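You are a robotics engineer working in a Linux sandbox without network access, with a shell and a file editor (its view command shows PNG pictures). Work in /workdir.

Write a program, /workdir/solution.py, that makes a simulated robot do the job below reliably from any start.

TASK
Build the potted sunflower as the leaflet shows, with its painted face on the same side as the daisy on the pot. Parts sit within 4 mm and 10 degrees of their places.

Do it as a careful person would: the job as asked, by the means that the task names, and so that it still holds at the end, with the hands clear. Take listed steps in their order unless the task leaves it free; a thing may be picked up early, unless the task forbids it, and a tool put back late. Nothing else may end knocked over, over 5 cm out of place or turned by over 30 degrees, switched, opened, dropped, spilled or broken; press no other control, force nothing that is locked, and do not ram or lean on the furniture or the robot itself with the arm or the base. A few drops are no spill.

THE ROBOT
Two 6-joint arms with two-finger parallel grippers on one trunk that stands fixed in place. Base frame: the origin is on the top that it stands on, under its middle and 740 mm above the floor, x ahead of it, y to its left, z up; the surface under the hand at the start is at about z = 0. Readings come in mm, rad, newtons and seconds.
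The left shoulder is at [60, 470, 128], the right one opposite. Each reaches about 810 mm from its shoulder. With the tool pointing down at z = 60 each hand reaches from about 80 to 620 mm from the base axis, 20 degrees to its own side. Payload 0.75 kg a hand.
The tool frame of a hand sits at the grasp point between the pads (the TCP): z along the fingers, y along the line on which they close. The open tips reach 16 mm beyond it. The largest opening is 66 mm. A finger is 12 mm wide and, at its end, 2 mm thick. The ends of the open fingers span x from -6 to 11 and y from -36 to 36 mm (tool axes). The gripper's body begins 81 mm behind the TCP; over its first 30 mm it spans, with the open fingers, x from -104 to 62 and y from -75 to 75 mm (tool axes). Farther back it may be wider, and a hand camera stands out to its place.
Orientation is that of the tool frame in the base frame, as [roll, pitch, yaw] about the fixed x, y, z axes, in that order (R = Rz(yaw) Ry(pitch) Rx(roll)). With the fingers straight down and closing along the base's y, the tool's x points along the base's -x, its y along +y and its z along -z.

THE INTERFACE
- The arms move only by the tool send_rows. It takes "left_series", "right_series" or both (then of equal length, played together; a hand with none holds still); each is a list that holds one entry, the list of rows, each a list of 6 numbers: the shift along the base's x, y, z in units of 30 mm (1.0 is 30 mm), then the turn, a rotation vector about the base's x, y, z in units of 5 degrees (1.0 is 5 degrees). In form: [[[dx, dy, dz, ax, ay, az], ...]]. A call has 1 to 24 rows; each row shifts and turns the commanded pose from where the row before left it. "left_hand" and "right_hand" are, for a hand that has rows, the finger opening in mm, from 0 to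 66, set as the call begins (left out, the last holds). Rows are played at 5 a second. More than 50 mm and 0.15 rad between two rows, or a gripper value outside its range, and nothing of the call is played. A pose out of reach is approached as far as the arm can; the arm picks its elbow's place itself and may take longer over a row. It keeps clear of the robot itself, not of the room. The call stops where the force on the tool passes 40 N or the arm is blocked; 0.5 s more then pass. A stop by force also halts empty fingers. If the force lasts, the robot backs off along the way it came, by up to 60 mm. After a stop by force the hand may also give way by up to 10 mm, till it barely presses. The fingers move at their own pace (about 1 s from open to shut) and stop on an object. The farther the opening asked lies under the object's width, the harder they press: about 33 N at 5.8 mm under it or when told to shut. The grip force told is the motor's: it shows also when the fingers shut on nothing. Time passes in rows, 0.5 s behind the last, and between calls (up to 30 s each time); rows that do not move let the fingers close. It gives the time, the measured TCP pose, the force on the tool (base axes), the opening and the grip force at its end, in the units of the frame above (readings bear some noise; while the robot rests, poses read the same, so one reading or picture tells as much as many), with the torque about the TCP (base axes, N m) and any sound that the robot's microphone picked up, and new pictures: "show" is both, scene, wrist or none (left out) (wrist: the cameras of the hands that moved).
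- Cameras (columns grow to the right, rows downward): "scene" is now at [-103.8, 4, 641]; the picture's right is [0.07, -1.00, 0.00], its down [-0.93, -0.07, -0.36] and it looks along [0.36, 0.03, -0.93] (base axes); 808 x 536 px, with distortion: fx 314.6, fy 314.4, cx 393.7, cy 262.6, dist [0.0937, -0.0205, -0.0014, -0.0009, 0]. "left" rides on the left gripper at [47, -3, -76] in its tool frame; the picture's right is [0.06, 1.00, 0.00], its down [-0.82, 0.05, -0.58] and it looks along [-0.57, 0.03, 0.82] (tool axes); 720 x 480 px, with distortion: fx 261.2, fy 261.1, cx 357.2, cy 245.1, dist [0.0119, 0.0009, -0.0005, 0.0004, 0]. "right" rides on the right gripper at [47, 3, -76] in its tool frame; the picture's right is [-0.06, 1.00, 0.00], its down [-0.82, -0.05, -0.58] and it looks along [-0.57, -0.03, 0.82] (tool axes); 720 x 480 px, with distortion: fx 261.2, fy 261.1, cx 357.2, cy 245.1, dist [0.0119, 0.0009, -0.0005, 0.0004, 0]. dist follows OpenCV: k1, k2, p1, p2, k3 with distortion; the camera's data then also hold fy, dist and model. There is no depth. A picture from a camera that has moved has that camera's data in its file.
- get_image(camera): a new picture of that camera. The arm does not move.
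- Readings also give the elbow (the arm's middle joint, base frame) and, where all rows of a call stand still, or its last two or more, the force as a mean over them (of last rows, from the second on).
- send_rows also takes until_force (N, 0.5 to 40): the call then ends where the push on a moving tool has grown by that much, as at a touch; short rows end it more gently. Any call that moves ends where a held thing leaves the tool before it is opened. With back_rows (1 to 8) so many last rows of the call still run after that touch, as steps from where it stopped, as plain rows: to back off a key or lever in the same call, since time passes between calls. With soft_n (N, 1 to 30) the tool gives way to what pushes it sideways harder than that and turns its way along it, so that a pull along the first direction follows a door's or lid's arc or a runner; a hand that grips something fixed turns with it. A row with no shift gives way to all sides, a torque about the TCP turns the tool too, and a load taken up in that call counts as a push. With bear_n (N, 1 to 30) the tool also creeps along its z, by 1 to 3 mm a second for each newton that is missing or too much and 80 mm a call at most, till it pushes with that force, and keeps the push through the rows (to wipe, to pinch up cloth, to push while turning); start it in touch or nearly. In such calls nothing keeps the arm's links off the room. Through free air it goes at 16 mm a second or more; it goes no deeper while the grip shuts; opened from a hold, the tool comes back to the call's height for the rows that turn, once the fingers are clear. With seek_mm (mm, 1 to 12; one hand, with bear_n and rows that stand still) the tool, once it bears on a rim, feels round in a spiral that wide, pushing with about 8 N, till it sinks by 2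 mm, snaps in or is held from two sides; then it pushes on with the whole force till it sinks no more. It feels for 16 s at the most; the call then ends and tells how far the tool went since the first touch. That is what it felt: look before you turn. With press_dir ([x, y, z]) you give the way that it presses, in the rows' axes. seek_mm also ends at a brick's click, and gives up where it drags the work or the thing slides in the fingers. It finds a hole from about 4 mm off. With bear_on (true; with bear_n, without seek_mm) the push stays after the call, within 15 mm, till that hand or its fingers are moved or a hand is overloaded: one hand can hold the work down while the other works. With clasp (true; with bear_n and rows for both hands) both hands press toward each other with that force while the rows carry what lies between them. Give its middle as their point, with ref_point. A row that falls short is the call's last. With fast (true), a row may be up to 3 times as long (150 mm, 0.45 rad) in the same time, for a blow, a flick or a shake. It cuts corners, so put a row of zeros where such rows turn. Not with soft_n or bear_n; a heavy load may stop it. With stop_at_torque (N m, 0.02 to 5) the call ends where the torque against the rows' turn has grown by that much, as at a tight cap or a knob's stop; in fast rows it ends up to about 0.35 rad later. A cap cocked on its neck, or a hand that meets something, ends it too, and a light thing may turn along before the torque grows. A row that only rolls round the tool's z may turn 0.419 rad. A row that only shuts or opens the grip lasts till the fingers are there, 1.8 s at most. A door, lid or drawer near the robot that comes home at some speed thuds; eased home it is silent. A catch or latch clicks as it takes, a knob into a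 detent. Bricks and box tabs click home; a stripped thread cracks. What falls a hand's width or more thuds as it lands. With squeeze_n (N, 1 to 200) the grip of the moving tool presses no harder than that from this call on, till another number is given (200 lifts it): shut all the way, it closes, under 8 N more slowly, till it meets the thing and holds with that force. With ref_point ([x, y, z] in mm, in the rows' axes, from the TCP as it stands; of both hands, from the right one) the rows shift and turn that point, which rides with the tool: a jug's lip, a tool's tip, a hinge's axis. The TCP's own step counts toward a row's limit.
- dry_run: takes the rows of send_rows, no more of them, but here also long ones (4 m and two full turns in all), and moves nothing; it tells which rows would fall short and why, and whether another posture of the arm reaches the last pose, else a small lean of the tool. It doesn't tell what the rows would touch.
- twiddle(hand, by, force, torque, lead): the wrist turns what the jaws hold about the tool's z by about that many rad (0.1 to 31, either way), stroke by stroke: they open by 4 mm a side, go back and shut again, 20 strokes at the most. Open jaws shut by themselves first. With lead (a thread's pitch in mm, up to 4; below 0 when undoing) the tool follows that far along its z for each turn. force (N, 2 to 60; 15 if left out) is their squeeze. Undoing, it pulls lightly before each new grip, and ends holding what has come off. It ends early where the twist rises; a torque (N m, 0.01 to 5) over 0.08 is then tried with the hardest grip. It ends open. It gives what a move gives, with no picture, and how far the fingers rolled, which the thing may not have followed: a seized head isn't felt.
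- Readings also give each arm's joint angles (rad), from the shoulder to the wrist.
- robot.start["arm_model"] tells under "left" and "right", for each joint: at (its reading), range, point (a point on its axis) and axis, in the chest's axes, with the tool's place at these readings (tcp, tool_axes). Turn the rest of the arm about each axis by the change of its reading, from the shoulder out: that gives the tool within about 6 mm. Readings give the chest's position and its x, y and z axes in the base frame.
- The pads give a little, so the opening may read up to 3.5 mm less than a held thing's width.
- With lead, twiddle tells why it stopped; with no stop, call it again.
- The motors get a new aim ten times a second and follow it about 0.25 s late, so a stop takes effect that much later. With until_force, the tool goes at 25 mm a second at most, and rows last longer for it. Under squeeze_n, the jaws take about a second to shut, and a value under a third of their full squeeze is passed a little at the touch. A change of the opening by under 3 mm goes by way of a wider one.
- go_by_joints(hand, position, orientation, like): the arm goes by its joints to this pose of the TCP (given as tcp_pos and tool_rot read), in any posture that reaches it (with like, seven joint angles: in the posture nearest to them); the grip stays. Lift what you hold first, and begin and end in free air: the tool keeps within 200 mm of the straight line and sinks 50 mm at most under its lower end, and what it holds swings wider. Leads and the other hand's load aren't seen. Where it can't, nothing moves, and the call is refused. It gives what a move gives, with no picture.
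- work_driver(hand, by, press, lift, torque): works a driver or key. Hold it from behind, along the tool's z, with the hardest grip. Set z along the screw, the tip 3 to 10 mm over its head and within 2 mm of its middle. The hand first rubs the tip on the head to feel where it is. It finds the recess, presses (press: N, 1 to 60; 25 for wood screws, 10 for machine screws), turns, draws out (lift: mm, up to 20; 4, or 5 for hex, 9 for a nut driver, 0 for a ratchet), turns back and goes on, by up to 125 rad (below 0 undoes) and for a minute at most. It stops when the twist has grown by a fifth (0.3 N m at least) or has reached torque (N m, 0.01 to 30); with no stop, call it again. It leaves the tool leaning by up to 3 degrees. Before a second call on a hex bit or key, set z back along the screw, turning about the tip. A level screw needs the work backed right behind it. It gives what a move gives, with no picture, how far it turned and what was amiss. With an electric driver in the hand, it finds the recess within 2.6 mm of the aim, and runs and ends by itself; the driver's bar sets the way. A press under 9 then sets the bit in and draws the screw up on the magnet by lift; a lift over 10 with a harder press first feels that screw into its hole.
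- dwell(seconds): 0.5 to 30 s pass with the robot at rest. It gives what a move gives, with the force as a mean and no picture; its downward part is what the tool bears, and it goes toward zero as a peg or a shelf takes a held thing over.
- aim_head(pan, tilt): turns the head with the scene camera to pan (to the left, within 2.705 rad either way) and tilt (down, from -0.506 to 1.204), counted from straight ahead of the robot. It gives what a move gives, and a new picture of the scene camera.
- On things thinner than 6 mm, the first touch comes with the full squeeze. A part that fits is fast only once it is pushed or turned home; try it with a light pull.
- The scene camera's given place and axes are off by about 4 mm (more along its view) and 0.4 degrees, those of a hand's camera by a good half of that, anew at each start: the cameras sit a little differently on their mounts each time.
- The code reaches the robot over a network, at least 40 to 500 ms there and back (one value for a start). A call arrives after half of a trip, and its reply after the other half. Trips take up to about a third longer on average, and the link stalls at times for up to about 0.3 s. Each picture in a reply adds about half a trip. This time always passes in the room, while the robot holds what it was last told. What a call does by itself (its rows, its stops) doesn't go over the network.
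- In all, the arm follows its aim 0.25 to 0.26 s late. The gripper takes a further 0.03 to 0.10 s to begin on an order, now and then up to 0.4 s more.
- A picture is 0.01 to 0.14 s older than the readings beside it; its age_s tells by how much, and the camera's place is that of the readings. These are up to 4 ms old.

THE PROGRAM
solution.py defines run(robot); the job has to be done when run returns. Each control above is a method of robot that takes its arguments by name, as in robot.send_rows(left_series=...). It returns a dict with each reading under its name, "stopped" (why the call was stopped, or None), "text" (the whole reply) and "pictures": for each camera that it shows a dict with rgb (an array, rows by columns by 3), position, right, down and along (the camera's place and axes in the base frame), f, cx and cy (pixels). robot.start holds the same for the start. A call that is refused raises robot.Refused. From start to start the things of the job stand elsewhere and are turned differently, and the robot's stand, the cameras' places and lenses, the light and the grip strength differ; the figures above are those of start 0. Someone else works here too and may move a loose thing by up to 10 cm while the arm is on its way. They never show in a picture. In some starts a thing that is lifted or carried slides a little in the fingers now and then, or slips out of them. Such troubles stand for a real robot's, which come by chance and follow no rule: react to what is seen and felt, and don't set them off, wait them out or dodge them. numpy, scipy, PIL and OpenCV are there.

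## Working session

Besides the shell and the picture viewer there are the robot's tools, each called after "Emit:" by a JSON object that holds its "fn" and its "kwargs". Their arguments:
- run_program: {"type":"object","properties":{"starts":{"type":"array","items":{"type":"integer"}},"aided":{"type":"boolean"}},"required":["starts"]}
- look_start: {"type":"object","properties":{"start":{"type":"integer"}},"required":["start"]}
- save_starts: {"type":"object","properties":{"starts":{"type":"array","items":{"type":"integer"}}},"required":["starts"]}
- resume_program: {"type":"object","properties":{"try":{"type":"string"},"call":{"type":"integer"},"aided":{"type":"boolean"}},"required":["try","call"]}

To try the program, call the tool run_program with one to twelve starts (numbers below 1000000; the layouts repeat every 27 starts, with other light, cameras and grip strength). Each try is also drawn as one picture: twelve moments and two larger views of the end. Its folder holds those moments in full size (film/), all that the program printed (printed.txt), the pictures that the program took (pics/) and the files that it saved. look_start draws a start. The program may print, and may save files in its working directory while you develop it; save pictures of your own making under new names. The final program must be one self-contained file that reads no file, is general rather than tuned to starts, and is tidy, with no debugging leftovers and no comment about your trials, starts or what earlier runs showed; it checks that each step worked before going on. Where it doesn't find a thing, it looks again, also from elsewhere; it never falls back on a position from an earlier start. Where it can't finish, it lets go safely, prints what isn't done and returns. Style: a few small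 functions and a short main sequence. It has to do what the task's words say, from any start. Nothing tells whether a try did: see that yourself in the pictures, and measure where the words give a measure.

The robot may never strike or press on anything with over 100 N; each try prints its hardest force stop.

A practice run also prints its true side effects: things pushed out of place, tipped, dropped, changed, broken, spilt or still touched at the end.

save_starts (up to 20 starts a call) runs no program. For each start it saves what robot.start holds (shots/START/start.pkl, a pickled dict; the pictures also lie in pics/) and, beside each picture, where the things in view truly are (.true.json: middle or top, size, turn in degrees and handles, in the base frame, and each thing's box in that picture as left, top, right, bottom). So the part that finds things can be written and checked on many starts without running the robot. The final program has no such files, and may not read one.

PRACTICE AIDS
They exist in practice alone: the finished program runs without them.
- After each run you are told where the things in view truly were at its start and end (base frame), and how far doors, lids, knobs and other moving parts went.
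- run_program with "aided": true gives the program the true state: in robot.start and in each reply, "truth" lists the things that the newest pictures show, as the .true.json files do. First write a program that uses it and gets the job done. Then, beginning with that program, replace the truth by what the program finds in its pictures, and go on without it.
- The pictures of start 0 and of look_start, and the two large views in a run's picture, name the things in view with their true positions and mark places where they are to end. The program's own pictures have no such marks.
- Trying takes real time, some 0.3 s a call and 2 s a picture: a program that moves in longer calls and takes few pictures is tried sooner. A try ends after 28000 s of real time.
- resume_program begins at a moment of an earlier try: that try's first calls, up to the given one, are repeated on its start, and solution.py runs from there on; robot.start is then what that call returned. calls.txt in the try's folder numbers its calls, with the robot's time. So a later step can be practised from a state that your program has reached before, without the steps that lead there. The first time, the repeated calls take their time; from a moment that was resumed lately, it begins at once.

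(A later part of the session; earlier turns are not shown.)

```bash
cd /workdir && cat src/a_geo.py src/b_shapes.py src/c_see.py
```

```text
"""Builds the potted sunflower: stem into the pot, leaves and clip onto the stem, disc into the clip.

The hands lie some degrees off their readings, so each arm first calibrates itself on the pot. Every
pose then comes from fitting the outlines of simple solids to the pictures. Lengths are in mm.
"""
import collections
import itertools
import math
import operator

import cv2
import numpy as np
from numpy.linalg import inv, norm
from scipy.ndimage import gaussian_filter1d
from scipy.spatial import ConvexHull, cKDTree
from scipy.spatial.distance import cdist
from scipy.spatial.transform import Rotation

# ---------------------------------------------------------------- poses and solids

X, Y, Z = np.eye(3)
REST = np.zeros(3)
first = operator.itemgetter(0)


def pose(turn=REST, shift=REST):
    """A 4 x 4 pose from a rotation vector in degrees and a shift."""
    matrix = np.eye(4)
    matrix[:3, :3] = cv2.Rodrigues(np.radians(np.asarray(turn, float)))[0]
    matrix[:3, 3] = shift
    return matrix


def framed(axes, origin):
    return pose(Rotation.from_matrix(np.transpose(axes)).as_rotvec(degrees=True), origin)


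def turn_of(matrix):
    return np.degrees(cv2.Rodrigues(matrix[:3, :3])[0][:, 0])


def gap(goal, now):
    """The turn (degrees) and the shift that lead from one pose to another, in base axes."""
    return np.r_[turn_of(goal @ inv(now)), goal[:3, 3] - now[:3, 3]]


def moved(matrix, points):
    return np.asarray(points) @ matrix[:3, :3].T + matrix[:3, 3]


def lifted(matrix, height):
    return pose(shift=height * Z) @ matrix


def tilt_of(matrix):
    return np.degrees(np.arccos(np.clip(matrix[2, 2], -1, 1)))


def yaw_of(matrix):
    return np.degrees(np.arctan2(matrix[1, 0] - matrix[0, 1], matrix[0, 0] + matrix[1, 1]))


def block(xs, ys, zs, bevel=0.0):
    """The corners of a box whose edges are cut back by the bevel."""
    corners = np.array(list(itertools.product(xs, ys, zs)), float)
    inward = bevel * np.sign(corners.mean(0) - corners)
    return np.unique(np.vstack([corners + inward * (1 - axis) for axis in np.eye(3)]), axis=0)


def lathe(*rings, sides=40):
    """The corners of a round solid given as (radius, height) pairs."""
    angles = np.arange(sides) * 2 * np.pi / sides
    return np.vstack([np.c_[r * np.cos(angles), r * np.sin(angles), np.full(sides, z)] for r, z in rings])


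def skin(shape, spacing):
    """Points spread over a shape's surface."""
    points = []
    for _, _, corners in shape:
        for a, b, c in corners[ConvexHull(corners, qhull_options="QJ").simplices]:
            parts = int(max(norm(a - b), norm(a - c), norm(b - c)) / spacing) + 1
            u, v = np.tril_indices(parts + 1)
            points.append(a + (np.outer(u - v, b - a) + np.outer(v, c - a)) / parts)
    points = np.vstack([corners for _, _, corners in shape] + points)
    return points[np.unique(np.round(points / spacing) @ [1, 1e3, 1e6], return_index=True)[1]]


class Trouble(Exception):
    """A step did not work."""


# ---------------------------------------------------------------- the things' shapes
# A shape lists convex solids as (layer, tint, corners). In a picture a higher layer hides a lower one;
# a solid without a tint is only an obstacle. Every part stands on its origin with the leaves' plane
# along x and the daisy's side toward -y; the disc has its origin in its middle.

def blade(side):
    widths = {0: 2, 0.05: 5.1, 0.13: 9.2, 0.25: 12.8, 0.4: 14.3, 0.55: 14, 0.7: 10.6, 0.85: 6.6, 1: 1.3}
    return np.array([[side * (11 + 54.9 * along - 0.39 * skin), edge * width, 5.9 + 24.2 * along + 0.92 * skin]
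                     for along, width in widths.items() for edge in (-1, 1) for skin in (-1.25, 1.25)])


def drawing(points):
    return moved(pose(61 * X, (0, -96.5, 3)), np.c_[np.array(points)[:, :2], np.zeros(len(points))])


def square(half, *heights):
    return block((-half, half), (-half, half), heights)


POT = [(2, "clay", lathe((51.6, 58.6), (53.1, 74.6), (51.8, 76.1), sides=48)),
       (2, "clay", lathe((37.9, 0), (38.9, 1.5), (48.3, 58))), (3, "dark", square(5.45, 71.6))]
STEM = [(4, "green", square(4.95, 0, 150)), (4, "green", lathe((11, 60), (11, 62), sides=24))]
LEAVES = [(4, "green", lathe((10.7, 0), (11.9, 1.2), (11.9, 17.7), (10.7, 18.9), sides=24)),
          (4, "green", blade(1)), (4, "green", blade(-1)), (5, "dark", square(5.37, 18.9))]
CLIP = [(4, "green", block((-19.7, 19.7), (-7.7, 7.7), (19, 41), bevel=1.4)),
        (4, "green", lathe((11.7, 0), (12.9, 1.2), (12.9, 18.5), (11.7, 19.7), sides=24))]
DISC = [(6, "any", moved(pose(90 * X), lathe((60, -0.6), (60, 0.6), sides=60)))]
BOARD = [(0, None, square(24, 9, 39)), (0, None, block((-145, 45), (-155, 45), (0, 9)))]
HOLDER = [(0, None, block((-65, 65), (-35, 35), (0, 32)))]
LEAFLET = [(1, "dark", drawing([(side * x - 151, y) for side in (-1, 1) for x, y in ((18, 151), (31, 157), (46, 224), (22, 236))])),
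           (1, "dark", drawing(lathe((52.7, 0), sides=20) + (125.5, 66.9, 0))),
           (0, None, np.vstack([block((-210, 210), (-97, 97), [0]), block((-210, 210), [48], [265])]))]
SHOULDERS = [(0, None, lathe((120, 0), (118, 60), (110, 90), (78, 170)) + (60, y, 0)) for y in (-470, 470)]
MAST = [(0, None, lathe((48, 0), (36, 140))), (0, None, np.vstack([lathe((24, 90)), lathe((24, 570)) - 162 * X]))]

FINGER = np.vstack([block((-0.95, 8.94), (-0.2, 1.7), [15.5]), block((-27.1, 26), [7.15], [-54.2]),
                    block((-27.1, 22.4), [32.5], [-54.2])])
KNUCKLE = block((-27, 33), (6, 30), (-75, -55))
HAND = [(9, None, corners) for corners in (
    block((-28, 30), (-75, 75), (-115, -78)), block((-108, -28), (-28, 28), (-135, -80)),
    block((30, 62), (-14, 14), (-100, -62)), lathe((42, -115), (48, -235), sides=12))]
PAD = np.array([3.5, 0, 8])       # the middle of the grip in the tool frame
CAMERA = np.array([47, 0, -76])


def fingers(opening):
    return [(layer, tint, (corners + Y * opening / 2) * [1, side, 1])
            for side in (-1, 1) for layer, tint, corners in ((8, "dark", FINGER), (9, None, KNUCKLE))]


# ---------------------------------------------------------------- seeing

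class Guess:
    """Six unknown numbers, expected to lie within their spread of zero."""

    def __init__(self, spread):
        self.spread, self.value = np.array(spread, float), np.zeros(6)

    def pose(self):
        return pose(self.value[:3], self.value[3:])


def loose(degrees, millimetres):
    return Guess([degrees] * 3 + [millimetres] * 3)


class Thing:
    """A shape with a pose in the base frame or, while an arm holds it, in that arm's tool frame."""

    def __init__(self, shape, frame, arm=None):
        self.shape, self.frame, self.arm, self.guess, self.cloud = shape, frame, arm, loose(0.01, 0.01), None
        self.middle = shape[0][2].mean(0)

    def local(self):
        """The pose with the guess, which turns a held thing about the pads and any other about its middle."""
        if self.arm:
            return pose(shift=PAD) @ self.guess.pose() @ pose(shift=-PAD) @ self.frame
        return self.frame @ pose(shift=self.middle) @ self.guess.pose() @ pose(shift=-self.middle)

    def pose(self, reading=None):
        return self.arm.tool(reading) @ self.local() if self.arm else self.local()

    def centre(self):
        return moved(self.pose(), self.middle)

    def doubt(self, guess):
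        """Takes the pose found so far as the start of a new guess."""
        self.frame, self.guess = self.local(), guess
        return guess

    def points(self):
        if self.cloud is None:
            self.cloud = skin(self.shape, 4 if self.shape[0][0] > 1 else 7)
        return self.cloud


class Shot:
    """One picture with the readings that go with it."""

    def __init__(self, picture, reading, arms, arm=None):
        self.lens, self.reading, self.arm = picture, reading, arm
        self.told = framed([picture["right"], picture["down"], picture["along"]], picture["position"])
        self.slack = loose(0.1, 0.4)
        self.hands = [Thing(fingers(each.read("grip_width", reading)) + HAND * (each is not arm), pose(), each) for each in arms]
        self.rgb = picture["rgb"].astype(np.float32)
        smooth = cv2.GaussianBlur(self.rgb, (0, 0), 0.8)
        red, green, blue = cv2.split(smooth)
        self.tints = {
            "green": np.clip(((green - np.maximum(red, blue)) / (green + 25) - 0.05) / 0.15, 0, 1),
            "clay": np.clip(((red - green) / (red + 25) - 0.13) / 0.12, 0, 1),
            "yellow": np.clip(((2 * green - red - blue) / (green + 25) - 0.12) / 0.15, 0, 1) * (red > green),
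            "dark": -np.log((red + green + blue) / 3 + 15) / 0.8,
            "any": np.log(smooth + 15) / 0.8,
        }

    def camera(self):
        if not self.arm:
            return self.told @ self.slack.pose()
        return self.arm.amend(self.reading) @ self.told @ self.arm.mount.pose() @ self.slack.pose()

    def relative(self, thing):
        """A thing's pose in the camera's frame; what rides on the same hand is spared the slack."""
        seen = inv(self.camera()) @ thing.pose(self.reading)
        return self.slack.pose() @ seen if self.arm and thing.arm is self.arm else seen

    def project(self, points):
        """Pixels of points in the camera's frame."""
        flat = points[..., :2] / np.maximum(points[..., 2:], 2)
        x, y = flat[..., :1], flat[..., 1:]
        k1, k2, p1, p2, _ = self.lens["dist"]
        r2 = np.minimum(x * x + y * y, 3)
        bent = flat * (1 + k1 * r2 + k2 * r2 * r2 + 2 * (p2 * x + p1 * y) * (r2 < 3)) + r2 * [p2, p1]
        return bent * [self.lens["f"], self.lens["fy"]] + [self.lens["cx"], self.lens["cy"]]

    def pixels(self, points):
        return self.project(moved(inv(self.camera()), points))

    def ground(self, pixels, height):
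        """Where the rays through these pixels cross a level plane."""
        lens = np.array([[self.lens["f"], 0, self.lens["cx"]], [0, self.lens["fy"], self.lens["cy"]], [0, 0, 1]])
        flat = cv2.undistortPoints(np.array(pixels, float).reshape(-1, 1, 2), lens, np.array(self.lens["dist"], float))
        camera = self.camera()
        rays = np.c_[flat[:, 0], np.ones(len(flat))] @ camera[:3, :3].T
        return camera[:3, 3] + rays * (height - camera[2, 3]) / np.minimum(rays[:, 2:], -1e-3)


def sample(image, pixels, how=cv2.INTER_LINEAR):
    return cv2.remap(image, pixels.astype(np.float32), None, how, borderMode=cv2.BORDER_REPLICATE)


def contrast(inside, outside):
    """How much a tint falls off, or how much a full colour changes."""
    return inside - outside if inside.ndim == 2 else norm(inside - outside, axis=2)


def rim(corners):
    """Those corners of a solid (camera's frame) that make its outline, in their order."""
    corners = corners[corners[:, 2] > 3]
    if len(corners) < 3:
        return corners[:0]
    return corners[cv2.convexHull(np.float32(300 * corners[:, :2] / corners[:, 2:]), returnPoints=False)[:, 0]]


def layers(shot, things):
    """A picture of which layer is uppermost at each pixel."""
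    image = np.zeros(shot.rgb.shape[:2], np.uint8)
    solids = [(layer, moved(seen, corners)) for thing in dict.fromkeys([*things, *shot.hands]) for seen in [shot.relative(thing)]
              for layer, _, corners in thing.shape]
    for layer, corners in sorted(solids, key=lambda solid: solid[0]):
        ring = rim(corners)
        if layer and len(ring):
            cv2.fillConvexPoly(image, np.int32(shot.project(ring) * 8), layer, shift=3)
    image[:2] = image[-2:] = image[:, :2] = image[:, -2:] = 255
    return image


def outline(shot, thing, mask, spacing=2.5):
    """Yields for each solid its tint and the points, pixels and outward normals of its visible outline."""
    seen, camera = shot.relative(thing), shot.camera()
    in_stand = not thing.arm and (thing.shape is STEM or thing.shape is DISC)
    hidden_below = thing.centre()[2] - 38 if in_stand else -np.inf
    for layer, tint, corners in thing.shape:
        ring = rim(moved(seen, corners))
        if not tint or len(ring) < 3:
            continue
        ring = np.vstack([ring, ring[:1]])
        steps = np.diff(shot.project(ring), axis=0)
        lengths = norm(steps, axis=1) + 1e-9
        ends = np.cumsum(lengths)
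        along = np.arange(spacing / 2, ends[-1], max(spacing, ends[-1] / 250))
        if len(along) < 3:
            continue
        side = np.searchsorted(ends, along)
        back = ((ends[side] - along) / lengths[side])[:, None]
        points = back * ring[side] + (1 - back) * ring[side + 1]
        pixels, normals = shot.project(points), steps[side, ::-1] * [1, -1] / lengths[side, None]
        near = sample(mask, pixels[:, None] + normals[:, None] * [[-1], [1.8], [3]], cv2.INTER_NEAREST)
        free = (near[:, 0] <= layer) & (near[:, 1:] < layer).all(1) & (moved(camera, points)[:, 2] > hidden_below)
        if free.any():
            yield tint, points[free], pixels[free], normals[free]


def find_edges(shot, tint, pixels, normals, reach):
    """How far along each normal the tint ends, and whether such an edge is there at all."""
    steps = np.arange(-reach - 1.5, reach + 2)
    profile = sample(shot.tints[tint], pixels[:, None] + normals[:, None] * steps[:, None])
    drops = contrast(profile[:, :-3], profile[:, 3:])
    places = steps[:-3] + 1.5
    best = np.argmax(np.minimum(drops, 1.2) * np.exp(-0.5 * (places / reach) ** 2), axis=1)
    offsets, fine = places[best], np.arange(-2, 2.1, 0.5)
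    for _ in range(2):
        colours = sample(shot.rgb, pixels[:, None] + normals[:, None] * (offsets[:, None] + fine)[..., None])
        change = ((colours[:, 2:] - colours[:, :-2]) ** 2).sum(2) ** 2 + 1e-6
        offsets = offsets + change @ fine[1:-1] / change.sum(1)
    return offsets, drops[np.arange(len(best)), best] > 0.3


def measure(shot, thing, mask, reach):
    """The outline's misfit in pixels, its slope by a small motion in the camera's frame, and what was found."""
    found = [(points, normals, *find_edges(shot, tint, pixels, normals, reach))
             for tint, points, pixels, normals in outline(shot, thing, mask)]
    if not found:
        return np.zeros(0), np.zeros((0, 6)), np.zeros(0, bool)
    points, normals, offsets, there = map(np.concatenate, zip(*found))
    slope = np.c_[normals, -(normals * points[:, :2]).sum(1) / points[:, 2]] * shot.lens["f"] / points[:, 2:]
    return offsets, np.c_[np.cross(points, slope), slope], there


def leverage(shot, thing, guesses):
    """How the thing moves in the camera's frame with each unknown number."""
    before, result = inv(shot.relative(thing)), np.zeros((6, 6 * len(guesses)))
    used = [shot.slack, thing.guess] + [g for arm in (shot.arm, thing.arm) if arm for g in (arm.offsets, arm.mount)]
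    for index, guess in enumerate(guesses):
        for axis in range(6 * (guess in used)):
            guess.value[axis] += 1e-4
            step = shot.relative(thing) @ before
            guess.value[axis] -= 1e-4
            result[:, 6 * index + axis] = np.r_[step[2, 1], step[0, 2], step[1, 0], step[:3, 3]] / 1e-4
    return result


def fit(sights, guesses, others=(), reaches=(6, 4, 3, 2, 2)):
    """Adjusts the guesses till each (shot, thing) pair's outline lies on the edges in the picture.

    Returns for each pair how many outline points are in view and how many of them lie on an edge.
    """
    shots = list(dict.fromkeys(shot for shot, _ in sights))
    things = list(dict.fromkeys([thing for _, thing in sights] + list(others)))
    guesses = list(guesses) + [shot.slack for shot in shots]
    spread = np.concatenate([guess.spread for guess in guesses] + [np.full(len(sights), 0.3)])
    for reach in reaches:
        masks = {shot: layers(shot, things) for shot in shots}
        rows, misfits, counts = [], [], []
        for (shot, thing), swell in zip(sights, np.eye(len(sights))):
            offsets, slopes, there = measure(shot, thing, masks[shot], reach)
            rows.append(np.c_[slopes[there] @ leverage(shot, thing, guesses), np.tile(swell, (there.sum(), 1))])
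            misfits.append(offsets[there])
            counts.append((len(offsets), np.sum(there & (abs(offsets) < 1.2))))
        rows, misfits = np.vstack(rows), np.concatenate(misfits)
        values = np.concatenate([guess.value for guess in guesses] + [np.zeros(len(sights))])
        step = np.zeros(len(values))
        for scale in np.geomspace(reach, max(0.5, reach / 8), 5):
            weighted = rows.T / (1 + ((misfits - rows @ step) / scale) ** 2) ** 2 / max(0.6, scale / 2) ** 2
            step = np.linalg.solve(weighted @ rows + np.diag(spread ** -2.0), weighted @ misfits - values / spread ** 2)
        for guess, change in zip(guesses, step[:6 * len(guesses)].reshape(-1, 6)):
            guess.value += change
    return np.array(counts)


def slide(shot, thing, mask, reach, stride=2.0):
    """Slides the outline over the picture; returns the best match (0 to 1) and its shift in pixels."""
    grid = np.arange(-(reach // stride), reach // stride + 1) * stride
    shifts = np.stack(np.meshgrid(grid, grid), -1).reshape(-1, 2)
    score, count = np.zeros(len(shifts)), 0
    for tint, _, pixels, normals in outline(shot, thing, mask, spacing=1.5 * stride):
        inside, outside = (sample(shot.tints[tint], (pixels + side * stride * normals)[:, None] + shifts) for side in (-0.8, 1.1))
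        score += np.clip(contrast(inside, outside), -0.3, 1).sum(0)
        count += len(pixels)
    best = np.argmax(score - 1e-3 * norm(shifts, axis=1))
    return score[best] / max(count, 10), shifts[best]


def aim(shot, thing, reach, stride=2.0):
    """Turns the camera's slack so that the thing's outline comes to lie where it matches best."""
    score, shift = slide(shot, thing, layers(shot, [thing]), reach, stride)
    centre = moved(shot.relative(thing), thing.middle)
    before = centre / centre[2]
    after = before + np.r_[shift / shot.lens["f"], 0]
    shot.slack.value[:3] += np.degrees(np.cross(after / norm(after), before / norm(before)))
    return score


def candidates(shot, shape, tint, rests, known):
    """The poses of a shape that explain the patches of its tint, with their scores, the best first."""
    taken = cv2.dilate(layers(shot, [thing for thing in known if thing.shape is not LEAFLET]), np.ones((3, 3))) > 0
    patches = cv2.morphologyEx(np.uint8((shot.tints[tint] > 0.5) & ~taken), cv2.MORPH_CLOSE, np.ones((5, 5)))
    _, _, boxes, middles = cv2.connectedComponentsWithStats(patches)
    found = []
    for rest, yaws in rests:
        if any(score > 0.8 for score, _ in found):
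            break
        thing = Thing(shape, rest)
        level = thing.centre()[2]
        for (_, _, width, height, area), middle in zip(boxes[1:], middles[1:]):
            spot = shot.ground(middle, level)[0]
            scale = shot.lens["f"] / norm(spot - shot.camera()[:3, 3])
            if area < 150 * scale ** 2 or not on_bench(spot, known):
                continue
            stride, tried = max(2, 3 * scale), []
            for yaw in yaws:
                thing.frame = pose(yaw * Z) @ rest
                thing.frame[:3, 3] += spot - thing.centre()
                score, shift = slide(shot, thing, layers(shot, [thing]), max(width, height) / 3 + 2 * stride, stride)
                tried.append((score, pose(shift=shot.ground(middle + shift, level)[0] - spot) @ thing.frame))
            found.append(max(tried, key=first))
    return sorted(found, key=first, reverse=True)


def on_bench(spot, known):
    """Whether a spot lies between the arms and not behind the leaflet."""
    hidden = any(abs(x) < 215 and y > -92 for thing in known if thing.shape is LEAFLET for x, y, _ in [moved(inv(thing.pose()), spot)])
    return -100 < spot[0] < 600 and abs(spot[1]) < 520 and not hidden
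```

```bash
cd /workdir && cat src/d_arm.py src/e_plan.py
```

```text
# ---------------------------------------------------------------- the arms

def swing(about_z, about_y):
    cz, sz, cy, sy = math.cos(about_z), math.sin(about_z), math.cos(about_y), math.sin(about_y)
    return np.array([[cz * cy, -sz, cz * sy], [sz * cy, cz, sz * sy], [-sy, 0, cy]])


def span(a, b):
    """About how far the hand sweeps between two sets of joint angles."""
    return norm((a - b) * [550, 550, 400, 230, 230, 110], axis=-1)


class Arm:
    """One arm: its kinematics, the errors of its readings and its plain motions."""
    JOINTS = [0, 1, 3, 4, 5, 6]
    LOWEST = np.array([-2.2, -0.9, 0.5, -2.6, 0.3, -2.9])
    HIGHEST = np.array([2.2, 1.1, 2.85, 2.6, 2.1, 2.9])
    UPPER_ARM, FOREARM, HAND = np.array([59.55, 0, 300]), 300, 199.75

    def __init__(self, bench, side):
        start = bench.robot.start
        model = start["arm_model"][side]
        self.bench, self.side = bench, side
        self.shoulder = np.add(model["point"][1], start["chest position"])
        self.signs = np.where([1, 0, 0, 1, 0, 1], np.sign(model["axis"][0][2]), 1)
        self.offsets, self.mount = Guess([1.2, 1.2, 1.2, 3, 3, 3]), Guess([0.3, 0.3, 0.3, 2.5, 2.5, 3.5])
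        self.unknown, self.command = [self.offsets, self.mount], self.joints()
        self.barred = np.zeros((0, 6))      # joint angles beyond which the robot would not go

    def read(self, name, reading=None):
        return (reading or self.bench.reading)[f"{self.side}_{name}"]

    def joints(self, reading=None):
        return np.array(self.read("joint angles", reading))[self.JOINTS]

    def chain(self, joints):
        """The tool's pose, the joints' axes, and the elbow and wrist, for angles without errors."""
        waist, shoulder, elbow, twist, bend, roll = joints * self.signs
        upper, fore, tool = swing(waist, shoulder), swing(waist, shoulder + elbow), np.eye(4)
        hand, middle = fore @ swing(twist, bend), self.shoulder + upper @ self.UPPER_ARM
        wrist = middle + self.FOREARM * fore[:, 2]
        tool[:3, :3], tool[:3, 3] = hand @ swing(roll, 0), wrist + self.HAND * hand[:, 2]
        return tool, np.array([Z, upper[:, 1], upper[:, 1], fore[:, 2], hand[:, 1], hand[:, 2]]), middle, wrist

    def posture(self, joints):
        """The same, as it truly is when the motors read these angles."""
        return self.chain(joints + np.radians(self.offsets.value))

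    def true(self, joints):
        return self.posture(joints)[0]

    def amend(self, reading=None):
        """Turns a pose as it is read into the true one."""
        joints = self.joints(reading)
        return self.true(joints) @ inv(self.chain(joints)[0])

    def tool(self, reading=None):
        roll, pitch, yaw = self.read("tool_rot", reading)
        told = pose(np.degrees(roll) * X, self.read("tcp_pos", reading))
        told[:3, :3] = swing(yaw, pitch) @ told[:3, :3]
        return self.amend(reading) @ told

    def toward(self, goal, joints, now=None):
        """The change of the joints that takes the tool to a pose nearby."""
        tool, axes, elbow, wrist = self.posture(joints)
        levers = tool[:3, 3] - [self.shoulder, self.shoulder, elbow, wrist, wrist, wrist]
        slopes = np.c_[np.degrees(axes), np.cross(axes, levers)] * self.signs[:, None]
        return np.linalg.solve(slopes @ slopes.T + np.eye(6), slopes @ gap(goal, tool if now is None else now))

    def solve(self, goal):
        """The joint angles that bring the tool to a pose, or None."""
        x, y, z = reach = goal[:3, 3] - self.HAND * goal[:3, 2] - self.shoulder
        upper, crook, far = norm(self.UPPER_ARM), math.atan2(self.UPPER_ARM[0], self.UPPER_ARM[2]), norm(reach)
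        if not 100 < far < upper + self.FOREARM:
            return None
        waist, elbow = math.atan2(y, x), math.acos((far ** 2 - upper ** 2 - self.FOREARM ** 2) / (2 * upper * self.FOREARM))
        shoulder = math.atan2(math.hypot(x, y), z) - math.asin(self.FOREARM * math.sin(elbow) / far)
        hand = swing(waist, shoulder + elbow).T @ goal[:3, :3]
        joints = np.array([waist, shoulder - crook, elbow + crook, math.atan2(hand[1, 2], hand[0, 2]),
                           math.acos(np.clip(hand[2, 2], -1, 1)), math.atan2(hand[2, 1], -hand[2, 0])])
        joints = joints * self.signs - np.radians(self.offsets.value)
        return joints if np.all((joints > self.LOWEST) & (joints < self.HIGHEST)) else None

    def send(self, commands, opening=None):
        """Plays commanded joint angles, a row for each."""
        poses = [self.chain(joints)[0] for joints in [self.command, *commands]]
        rows = [(np.roll(gap(b, a), 3) / [30, 30, 30, 5, 5, 5]).tolist() for a, b in zip(poses, poses[1:])]
        grip = {} if opening is None else {self.side + "_hand": opening}
        for index in range(0, len(rows), 24):
            self.bench.call("send_rows", **{self.side + "_series": [rows[index:index + 24]]}, **grip)
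        self.command = commands[-1]

    def grip(self, opening):
        self.send([self.command] * 6, opening)

    def sweep(self, corners, pace=40):
        """Goes through these joint angles at so many mm a row; the command's lead over the joints fades on the way."""
        points = [self.joints()]
        for corner in corners:
            poses = [self.chain(joints)[0] for joints in np.linspace(points[-1], corner, 9)]
            steps = np.array([gap(b, a) for a, b in zip(poses, poses[1:])])
            rows = 8 * max(norm(steps[:, 3:], axis=1).max(), 5 * norm(steps[:, :3], axis=1).max()) / pace
            points += [*np.linspace(points[-1], corner, int(rows) + 2)[1:], corner]
        gone = np.cumsum(span(np.diff(points, axis=0), 0))
        self.send(points[1:] + np.outer(np.exp(-gone / 500), self.command - points[0]))

    def follow(self, corners):
        """The same, but it halts shortly before the end to take up how far the arm hangs behind."""
        before, last = [self.joints(), *corners][-2:]
        self.sweep([*corners[:-1], last + (before - last) * 90 / max(span(before, last), 180)])
        self.sweep([last])

    def glide(self, goal, stride, resistance=9):
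        """Goes straight to a pose in strides, making up for the lag; False if something holds it back."""
        last = self.tool()
        way, calm = gap(goal, last), np.array(self.read("force"))
        strides = int(max(norm(way[3:]), 3 * norm(way[:3])) / stride) + 1
        for _ in range(strides):
            ahead = pose(way[:3] / strides) @ last
            ahead[:3, 3] = last[:3, 3] + way[3:] / strides
            step = self.toward(ahead, self.joints(), last) + 0.5 * self.toward(last, self.joints(), self.tool())
            self.send([self.command + step])
            last = ahead
            behind, push = np.array([gap(last, self.tool())[3:], calm - self.read("force")]) @ way[3:]
            if behind > 2 * norm(way[3:]) and push > resistance * norm(way[3:]):
                return False
        return True

    def settle(self, goal, across=0.9, along=1.8):
        """Creeps up on a pose; the joints stick and slip, so it stops as soon as it is near enough."""
        for tries in range(10):
            miss = gap(goal, self.tool()) / (1 + tries / 10)
            if norm(miss[3:5]) < across and abs(miss[5]) < along and norm(miss[:3]) < 1:
                return
            gain = np.clip(norm(miss[3:]) / 8, 0.45, 0.8)
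            self.send([self.command + gain * self.toward(goal, self.joints(), self.tool())])


# ---------------------------------------------------------------- moving among the things

OPEN = 66
FINGER_SKIN, HAND_SKIN = skin(fingers(0)[2:], 4), skin(HAND, 10)
LIMB_SKIN = skin([(0, None, block(*[(-40, 40)] * 3, bevel=20))], 18)


class Bench:
    """The robot, and what is known of the things in front of it."""

    def __init__(self, robot):
        self.robot, self.reading, self.dice = robot, robot.start, np.random.default_rng(0)
        self.arms = self.left, self.right = Arm(self, "left"), Arm(self, "right")
        self.things, self.built = {"robot": Thing(MAST + SHOULDERS, pose())}, []
        self.tried = []                        # the tool's poses in the grasps chosen so far
        self.walls = np.array([680, 595])      # the walls stand beyond these x and y
        self.head = loose(0.4, 4)              # how the head's camera lies off its reading
        self.steady = True                     # whether the pot is known to be where it was measured

    def other(self, arm):
        return self.left if arm is self.right else self.right

    def load(self, arm):
        return [thing for thing in self.things.values() if thing.arm is arm]

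    def call(self, control, **arguments):
        """Calls the robot and keeps its readings; a call that is cut short is trouble."""
        try:
            self.reading = getattr(self.robot, control)(**arguments)
        except self.robot.Refused as refusal:
            raise Trouble(f"a call was refused: {refusal}") from refusal
        if self.reading["stopped"] or "out of reach" in self.reading["text"]:
            for arm in self.arms:
                arm.command = arm.joints()
                if f"{arm.side} hand out of reach" in self.reading["text"]:
                    arm.barred = np.vstack([arm.barred, arm.joints()])
            raise Trouble(self.reading["stopped"] or "a pose was out of reach")

    def shoot(self, *arms):
        """A picture from the camera of each of these hands."""
        self.call("send_rows", **{arm.side + "_series": [[[0] * 6]] for arm in arms}, show="wrist")
        return [Shot(self.reading["pictures"][arm.side], self.reading, self.arms, arm) for arm in arms]

    def overview(self):
        self.call("aim_head", pan=0.0, tilt=1.1)
        shot = Shot(self.reading["pictures"]["scene"], self.reading, self.arms)
        shot.slack = self.head
        return shot


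def hand_points(bench, arm, opening=None):
    """Points of an arm's load, fingers and hand, in its tool frame."""
    apart = Y * (arm.read("grip_width") if opening is None else opening) / 2
    return np.vstack([moved(thing.local(), thing.points()) for thing in bench.load(arm)]
                     + [(FINGER_SKIN + apart) * [1, side, 1] for side in (-1, 1)] + [HAND_SKIN])


def bulk(bench, arm, joints):
    """Points of a whole arm at these joint angles."""
    tool, _, elbow, wrist = arm.posture(joints)
    limbs = np.vstack([np.linspace(arm.shoulder, elbow, 6), np.linspace(elbow, wrist, 6)])
    return np.vstack([moved(tool, hand_points(bench, arm))] + [LIMB_SKIN + limb for limb in limbs])


class Room:
    """What one arm has to keep clear of: the things, and the other arm where it is and where it is bound."""
    ALONG = np.linspace(0, 1, 8)[:, None]

    def __init__(self, bench, arm, opening=None, without=(), bound=()):
        other, self.arm, self.walls = bench.other(arm), arm, bench.walls
        things = [thing for thing in bench.things.values() if not thing.arm and thing not in without]
        self.tree = cKDTree(np.vstack([moved(thing.pose(), thing.points()) for thing in things]
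                                      + [bulk(bench, other, joints) for joints in [other.joints(), *bound]]),
                            leafsize=32, compact_nodes=False, balanced_tree=False)
        self.hand = hand_points(bench, arm, opening)
        self.body = np.arange(len(self.hand)) >= len(self.hand) - len(HAND_SKIN)
        self.cells, self.cell_of = np.unique(np.round(self.hand / 20) * 20, axis=0, return_inverse=True)

    def distances(self, points, limit):
        return np.minimum(self.tree.query(points, distance_upper_bound=limit)[0], points[:, 2] + 3)

    def clearance(self, joints, enough=20, fine=1.0):
        """The arm's least distance from anything, up to enough; that of the fingers and their load counts fine times."""
        tool, axes, elbow, wrist = self.arm.posture(joints)
        cells, (x, y, _), upper = moved(tool, self.cells), axes[1], elbow - self.arm.shoulder
        near = (self.distances(cells, enough + 24) < enough + 24)[self.cell_of.ravel()]
        hand = self.distances(moved(tool, self.hand[near]), enough + 6)
        heel = elbow[1] + 0.2 * x * upper[2] + 38 * abs(y) + 12      # the back corner of the upper arm
        return min(np.where(self.body[near], hand - 6, hand * fine).min(initial=enough),
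                   self.distances(elbow + self.ALONG * (wrist - elbow), enough + 48).min() - 48,
                   cdist(cells, elbow - self.ALONG * upper).min() - 65,
                   (self.walls - cells[:, :2]).min() - 10, 5 * (self.walls[1] - heel),
                   (wrist - self.arm.shoulder) @ [y, -x, 0] - 110,
                   span(self.arm.barred, joints).min(initial=np.inf) - 30)

    def rise(self, joints):
        """The joint angles straight above these at which the arm is clear, or as high as it reaches."""
        tool = self.arm.true(joints)
        for height in range(10, 160, 10):
            higher = self.arm.solve(lifted(tool, height))
            if higher is None or height > 35 and self.clearance(joints) > 17:
                break
            joints = higher
        return joints

    def comfort(self, tool, headroom=36):
        """How much room the arm has, from things and from its joints' limits, on its way down to a pose."""
        room = 16
        for height in np.linspace(0, headroom, headroom // 12 + 1):
            joints = self.arm.solve(lifted(tool, height))
            if joints is None or room < 4:
                return -1
            room = min(room, self.clearance(joints, 16, 2.5), 3 + 80 * min(*joints - Arm.LOWEST, *Arm.HIGHEST - joints))
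        return room


def route(bench, room, goal, margin, trials):
    """Joint angles that lead to the goal clear of everything, or None; ways are grown from both ends."""
    arm, ends = room.arm, np.array([room.arm.joints(), goal])
    tight, trees = [room.clearance(end, margin + 2) - 2 for end in ends], [[[end]] for end in ends]

    def clear(a, b):
        way = bench.dice.permutation(np.linspace(a, b, int(span(a, b) / 15) + 2))
        return all(room.clearance(joints, margin) >= min(margin, *(tight + 0.15 * span(ends, joints))) for joints in way)

    for trial in range(trials):
        own, others = trees[trial % 2], trees[1 - trial % 2]
        way = own[bench.dice.integers(len(own))]
        if trial:
            tool, (up, back) = arm.true(way[-1]), bench.dice.uniform(-30, 110, 2).clip(0)
            via = way[-1] + arm.toward(lifted(tool @ pose(shift=-back * Z), up), way[-1])
            way = way + [np.clip(bench.dice.normal(via, min(0.2, 0.005 * trial)), Arm.LOWEST + 0.2, Arm.HIGHEST)]
            if not clear(*way[-2:]):
                continue
            own.append(way)
        for other in sorted(others, key=lambda other: span(other[-1], way[-1]))[:2]:
            if clear(way[-1], other[-1]):
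                corners = other + way[::-1] if trial % 2 else way + other[::-1]
                for index in range(len(corners) - 2, 0, -1):
                    if clear(corners[index - 1], corners[index + 1]):
                        del corners[index]
                return corners[1:]
    return None


def travel(bench, arm, goal):
    """Takes the arm to these joint angles."""
    room = Room(bench, arm)
    corners = goal is not None and (route(bench, room, goal, 20, 300) or route(bench, room, goal, 10, 500))
    if not corners:
        raise Trouble(f"the {arm.side} arm finds no clear way")
    arm.follow(corners)


def withdraw(bench, arm):
    """Lifts the hand straight out from among the things, gently at first if it holds something."""
    top = arm.true(Room(bench, arm, None if bench.load(arm) else OPEN).rise(arm.joints()))
    if bench.load(arm) and not arm.glide(lifted(arm.tool(), min(28, gap(top, arm.tool())[5])), 6, 22):
        raise Trouble(f"the {arm.side} hand is held down")
    arm.glide(top, 15, 22)
    if not bench.load(arm):
        arm.grip(OPEN)


def upright(heading, lean, point):
    """A tool pose with the fingers down, swung by the lean toward the heading."""
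    return pose(heading * Z, point) @ pose((180 - lean) * Y)


def park(bench, arm):
    """Takes the arm out of the way and out of the head's view of the things."""
    goal = arm.solve(upright(0, 0, (310, np.sign(arm.shoulder[1]) * 440, 290)))
    if span(goal, arm.joints()) > 60:
        travel(bench, arm, goal)


def park_both(bench):
    for arm in sorted(bench.arms, key=lambda arm: len(bench.load(arm))):
        park(bench, arm)


def look(bench, arm, point, distance, elevation, seen=(), margin=15, toward=None, rolled=0, bound=()):
    """Takes a picture of a point from about this distance and elevation, from another side than before."""
    room, staying, wishes, ways = Room(bench, arm), Room(bench, arm, bound=bound), [], 0
    sides = [shot.camera()[:2, 3] - point[:2] for shot in seen]
    for _ in range(700):
        heading, roll = bench.dice.uniform(-180, 180, 2)
        farther, steeper = abs(bench.dice.normal(0, 55)), bench.dice.normal(0, 14)
        ray = pose(heading * Z, point) @ pose((90 + elevation + steeper) * Y) @ pose(roll * Z, (0, 0, -distance - farther))
        apart = [abs((heading - np.degrees(np.arctan2(-y, -x)) + 180) % 360 - 180) for x, y in sides]
        cost = farther / 40 + abs(steeper) / 12 + abs(roll - rolled) / 120 - min([80] + [min(a, 200 - a) for a in apart]) / 20
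        if toward is not None:
            cost += abs((heading - toward + 180) % 360 - 180) / 25
        wishes.append((cost, ray))
    for _, ray in sorted(wishes, key=first):
        joints = arm.solve(ray @ pose(20 * Y) @ pose(shift=-CAMERA))
        sight = np.linspace(ray[:3, 3], point, 12)[:7]
        if ways < 8 and joints is not None and staying.clearance(joints, margin) >= margin and room.distances(sight, 16).min() > 15:
            corners, ways = route(bench, room, joints, margin + 5, 80), ways + 1
            if corners:
                arm.follow(corners)
                return bench.shoot(arm)[0]
    raise Trouble(f"the {arm.side} hand finds no place to look from")
```

```bash
cd /workdir && cat src/f_find.py
```

```text
# ---------------------------------------------------------------- finding the things

def resting(shape, turn, level=4):
    """The pose of a shape that is turned over like this and lies on a level."""
    frame = pose(turn)
    return lifted(frame, level - min(moved(frame, corners)[:, 2].min() for _, _, corners in shape))


def lying(shape, turns, spacing):
    return [(resting(shape, turn), range(0, 360 if norm(turn) % 180 else 180, spacing)) for turn in turns]


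KINDS = {   # name: shape, tint of its patch, and the poses and yaws in which it may stand or lie
    "leaflet": (LEAFLET, "clay", [(pose(), range(-126, -53, 3))]),
    "pot": (POT, "clay", [(pose(), [0])]),
    "disc": (DISC, "yellow", [(pose(shift=70 * Z), range(-180, 0, 8))]),
    "leaves": (LEAVES, "green", lying(LEAVES, [REST, 24 * Y, 90 * X, 180 * X], 12)),
    "stem": (STEM, "green", [(resting(STEM, REST, 11), [0, 45])] + lying(STEM, [94 * X], 8)),
    "clip": (CLIP, "green", lying(CLIP, [REST, 71 * Y, 97 * X, 180 * X], 20)),
}


def share(counts):
    """What part of the outline in view lies on edges."""
    total, matched = np.sum(counts, axis=0)
    return matched / max(total, 30)


def match(bench, shots, spreads, starts=8):
    """Fits things, each within its spread, to pictures; starts afresh while the worst one fits poorly."""
    sights, best = [(shot, thing) for shot in shots for thing in spreads], (-1, [])
    guesses = [thing.doubt(Guess(spread)) for thing, spread in spreads.items()]
    unknowns = guesses + [shot.slack for shot in shots]
    for _ in range(starts):
        counts = fit(sights, guesses, bench.things.values(), reaches=(12, 8, 6, 4, 3, 2, 2))
        shares = [share(counts[index::len(guesses)]) for index in range(len(guesses))]
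        best = max(best, (min(shares), [guess.value.copy() for guess in unknowns]), key=first)
        if min(shares) > 0.6:
            break
        guess = guesses[np.argmin(shares)]
        guess.value = bench.dice.normal(0, 1.5 * guess.spread)
    for guess, value in zip(unknowns, best[1]):
        guess.value = value * (best[0] > 0.45)
    return best[0]


def record(bench, name, thing):
    """Notes where a thing is, and with it the stand that it is still in."""
    bench.things[name], frame = thing, thing.pose()
    if name == "stem" and tilt_of(frame) < 10 and frame[2, 3] < 20:
        bench.things["board"] = Thing(BOARD, pose(((yaw_of(frame) + 45) % 90 - 45) * Z, frame[:3, 3] * [1, 1, 0]))
    if name == "disc" and abs(frame[2, 3] - 70) < 10:
        bench.things["holder"] = Thing(HOLDER, pose(yaw_of(frame) * Z, frame[:3, 3] * [1, 1, 0]))


def wide_views(bench, from_head):
    """Pictures of the bench, as many as are asked for: from the head and from the free hands."""
    if from_head:
        yield bench.overview()
    for x, y in ((150, -200), (150, 200), (150, 0), (0, -150), (0, 150), (330, -330), (330, 300)):
        arm = bench.left if y > 0 else bench.right
        if not bench.load(arm):
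            shot = look(bench, arm, np.array([x, y, 0.0]), 380, 75, margin=35)
            park(bench, arm)
            yield shot
    yield bench.overview()


def survey(bench, names, wanted, from_head=True):
    """Finds these things roughly, and looks on from elsewhere till the wanted one is among them."""
    missing = list(names)
    for shot in wide_views(bench, from_head):
        for name in list(missing):
            known = [thing for key, thing in bench.things.items() if key not in missing or key == "leaflet" != name]
            found = candidates(shot, *KINDS[name], known)
            if found and found[0][0] > 0.42:
                record(bench, name, Thing(KINDS[name][0], found[0][1]))
                missing.remove(name)
        if wanted not in missing:
            return
    raise Trouble(f"the {wanted} is not to be seen")


def sight_fingers(bench, arm):
    """Fits the place of a hand's camera to the fingers that it sees; the best of several starts counts."""
    shot, fits = bench.shoot(arm)[0], []
    sights = [(shot, shot.hands[bench.arms.index(arm)])]
    for shift in 5 * np.vstack([np.eye(3), -np.eye(3)]):
        arm.offsets.value, arm.mount.value = np.zeros(6), np.r_[REST, shift]
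        fits.append((fit(sights, [arm.mount], reaches=(16, 10, 6, 4, 2))[0, 1], arm.mount.value))
    arm.mount.value = max(fits, key=first)[1]
    return sights


def circle_pot(bench, arm):
    """Looks at the pot from all round; returns what was sighted, with a first fit of the arm's errors."""
    pot, own, misses = bench.things["pot"], [], 0
    sights = sight_fingers(bench, arm) if arm.unknown else []
    for distance, elevation, rolled in ((260, 60, 0), (230, 40, 0), (210, 65, 70), (210, 30, -50),
                                        (150, 80, 0), (200, 30, 50), (190, 60, -90), (200, 25, 150)):
        shot = look(bench, arm, pot.centre() - 20 * Z, distance, elevation, own[-2:], 35 - 5 * min(len(own), 3), rolled=rolled)
        if aim(shot, pot, 70 if len(own) < 4 else 25, 3) > 0.4:
            own.append(shot)
            sights.append((shot, pot))
            fit(sights, arm.unknown, bench.things.values(), reaches=(8, 5, 3))
        elif (misses := misses + 1) > 1 or len(own) > 2:
            raise Trouble("the pot is not where it was seen")
    park(bench, arm)
    return sights


def daisy_turn(bench, shots):
    """By how many degrees the daisy lies off the pot's -y."""
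    pot, turns = bench.things["pot"], np.arange(-180, 180, 2)
    outward = np.c_[np.sin(np.radians(turns)), -np.cos(np.radians(turns)), 0 * turns]
    wall = moved(pot.pose(), [outward * (38.7 + height / 6) + height * Z for height in range(20, 44, 2)])
    normals, white, weight = (outward - Z / 6) @ pot.pose()[:3, :3].T, 0, 0.3
    for shot in shots:
        rays, pixels = shot.camera()[:3, 3] - wall, shot.pixels(wall)
        facing = np.maximum((rays * normals).sum(2) / norm(rays, axis=2) - 0.2, 0)
        facing *= sample(layers(shot, bench.things.values()), pixels, cv2.INTER_NEAREST) == POT[0][0]
        white, weight = white + (facing * (1 - sample(shot.tints["clay"], pixels))).sum(0), weight + facing.sum(0)
    profile = gaussian_filter1d(white / weight, 5, mode="wrap")
    if profile.max() < 0.3:
        raise Trouble("the daisy is not to be seen")
    return turns[np.argmax(profile)]


def measure_pot(bench):
    """Finds the pot's pose and the daisy's side exactly, and any unknown errors of the arms; returns the sights."""
    pot, sights = bench.things["pot"], circle_pot(bench, bench.left) + circle_pot(bench, bench.right)
    spread, errors = [0.01, 0.01, 30, 8, 8, 0.01], bench.left.unknown + bench.right.unknown
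    fit(sights, [pot.doubt(Guess(spread))] + errors, bench.things.values(), reaches=(4, 3, 2))
    pot.doubt(Guess(spread))
    pot.frame = pot.frame @ pose(daisy_turn(bench, [shot for shot, thing in sights if thing is pot]) * Z)
    counts = fit(sights, [pot.guess] + errors, bench.things.values(), reaches=(3, 2, 2, 2))
    if sum(share([count]) < 0.55 for count in counts) > 2 or aim(bench.overview(), pot, 8) < 0.3:
        raise Trouble("the pictures of the pot do not agree")
    return sights


def tie_arms(bench, sights):
    """Makes both arms agree about the stem as well, which fixes how each of them is turned about the pot."""
    pot, stem = bench.things["pot"], bench.things["stem"]
    marks = [(shot, stem) for shot, thing in sights if thing is pot]
    guesses = [pot.guess, stem.doubt(Guess([1, 1, 30, 8, 8, 3]))] + bench.left.unknown + bench.right.unknown
    counts = fit(marks + sights, guesses, bench.things.values(), reaches=(12, 8, 6, 4, 3, 2))
    if min(map(share, np.array_split(counts[:len(marks)], 2))) < 0.5:
        fit(sights, guesses, bench.things.values(), reaches=(4, 3, 2))
    bench.left.unknown = bench.right.unknown = []
    aim(bench.overview(), pot, 8)


def find_wall(bench):
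    """Finds the dark seam between the bench and the wall on the left."""
    shot, ys = bench.shoot(bench.left)[0], np.arange(560, 700)
    strip = np.array([[[x, y, 0] for y in ys] for x in range(200, 360, 5)])
    profile = np.median(sample(shot.tints["dark"], shot.pixels(strip)), axis=0)
    ridge = gaussian_filter1d(profile, 2) - gaussian_filter1d(profile, 12)
    if ridge.max() > 0.05:
        bench.walls[1] = ys[np.argmax(ridge)] - 5


def shows_face(shots, disc):
    """Whether the disc's -y side is the one with the yellow petals."""
    petals, votes = moved(disc.pose() @ pose(90 * X), lathe((30, 0), (36, 0), (42, 0))), 0
    for shot in shots:
        eye = moved(inv(disc.pose()), shot.camera()[:3, 3])
        votes -= eye[1] / norm(eye) * (sample(shot.tints["yellow"], shot.pixels(petals)[None]).mean() - 0.4)
    return votes > 0


def best_fit(shots, shape, frames, others, enough=1.0):
    """Fits a shape to pictures from these poses in turn, till a share is enough; returns the best with its thing."""
    fits = []
    for frame in frames:
        thing = Thing(shape, frame)
        guess = thing.doubt(Guess([15, 0.01 if shape is DISC else 15, 15, 10, 10, 10]))
        counts = fit([(shot, thing) for shot in shots], [guess], others, reaches=(16, 12, 8, 6, 4, 3, 2, 2))
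        fits.append((share(counts), thing))
        if fits[-1][0] > enough:
            break
    return max(fits, key=first)


def locate(bench, name):
    """Finds a part's pose exactly, from a few pictures of the nearer hand's camera."""
    shape, rough, shots = KINDS[name][0], bench.things[name], []
    arm = bench.left if rough.centre()[1] > 0 else bench.right
    for elevation in (60, 40, 50):
        toward = yaw_of(rough.pose()) + 90 if shape is DISC else None
        shots.append(look(bench, arm, rough.centre(), 140 if shape is CLIP else 180, elevation, shots, toward=toward))
        shots[-1].slack = loose(0.2, 0.8)
    del bench.things[name]
    others = list(bench.things.values())
    seen = (frame for shot in shots for _, frame in candidates(shot, *KINDS[name], others)[:3])
    _, thing = best_fit(shots, shape, itertools.chain([rough.pose()], seen), others, 0.8)
    quality, thing = best_fit(shots, shape, [thing.pose() @ pose(spin * Z) for spin in (0, 30, -30, 90)], others)
    if quality < (0.42 if shape is DISC else 0.55):
        raise Trouble(f"the {name} is not where it was seen")
    flip = 180 * (shape is DISC and not shows_face(shots, thing))
    record(bench, name, Thing(shape, thing.pose() @ pose(flip * Z)))
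    return shots
```

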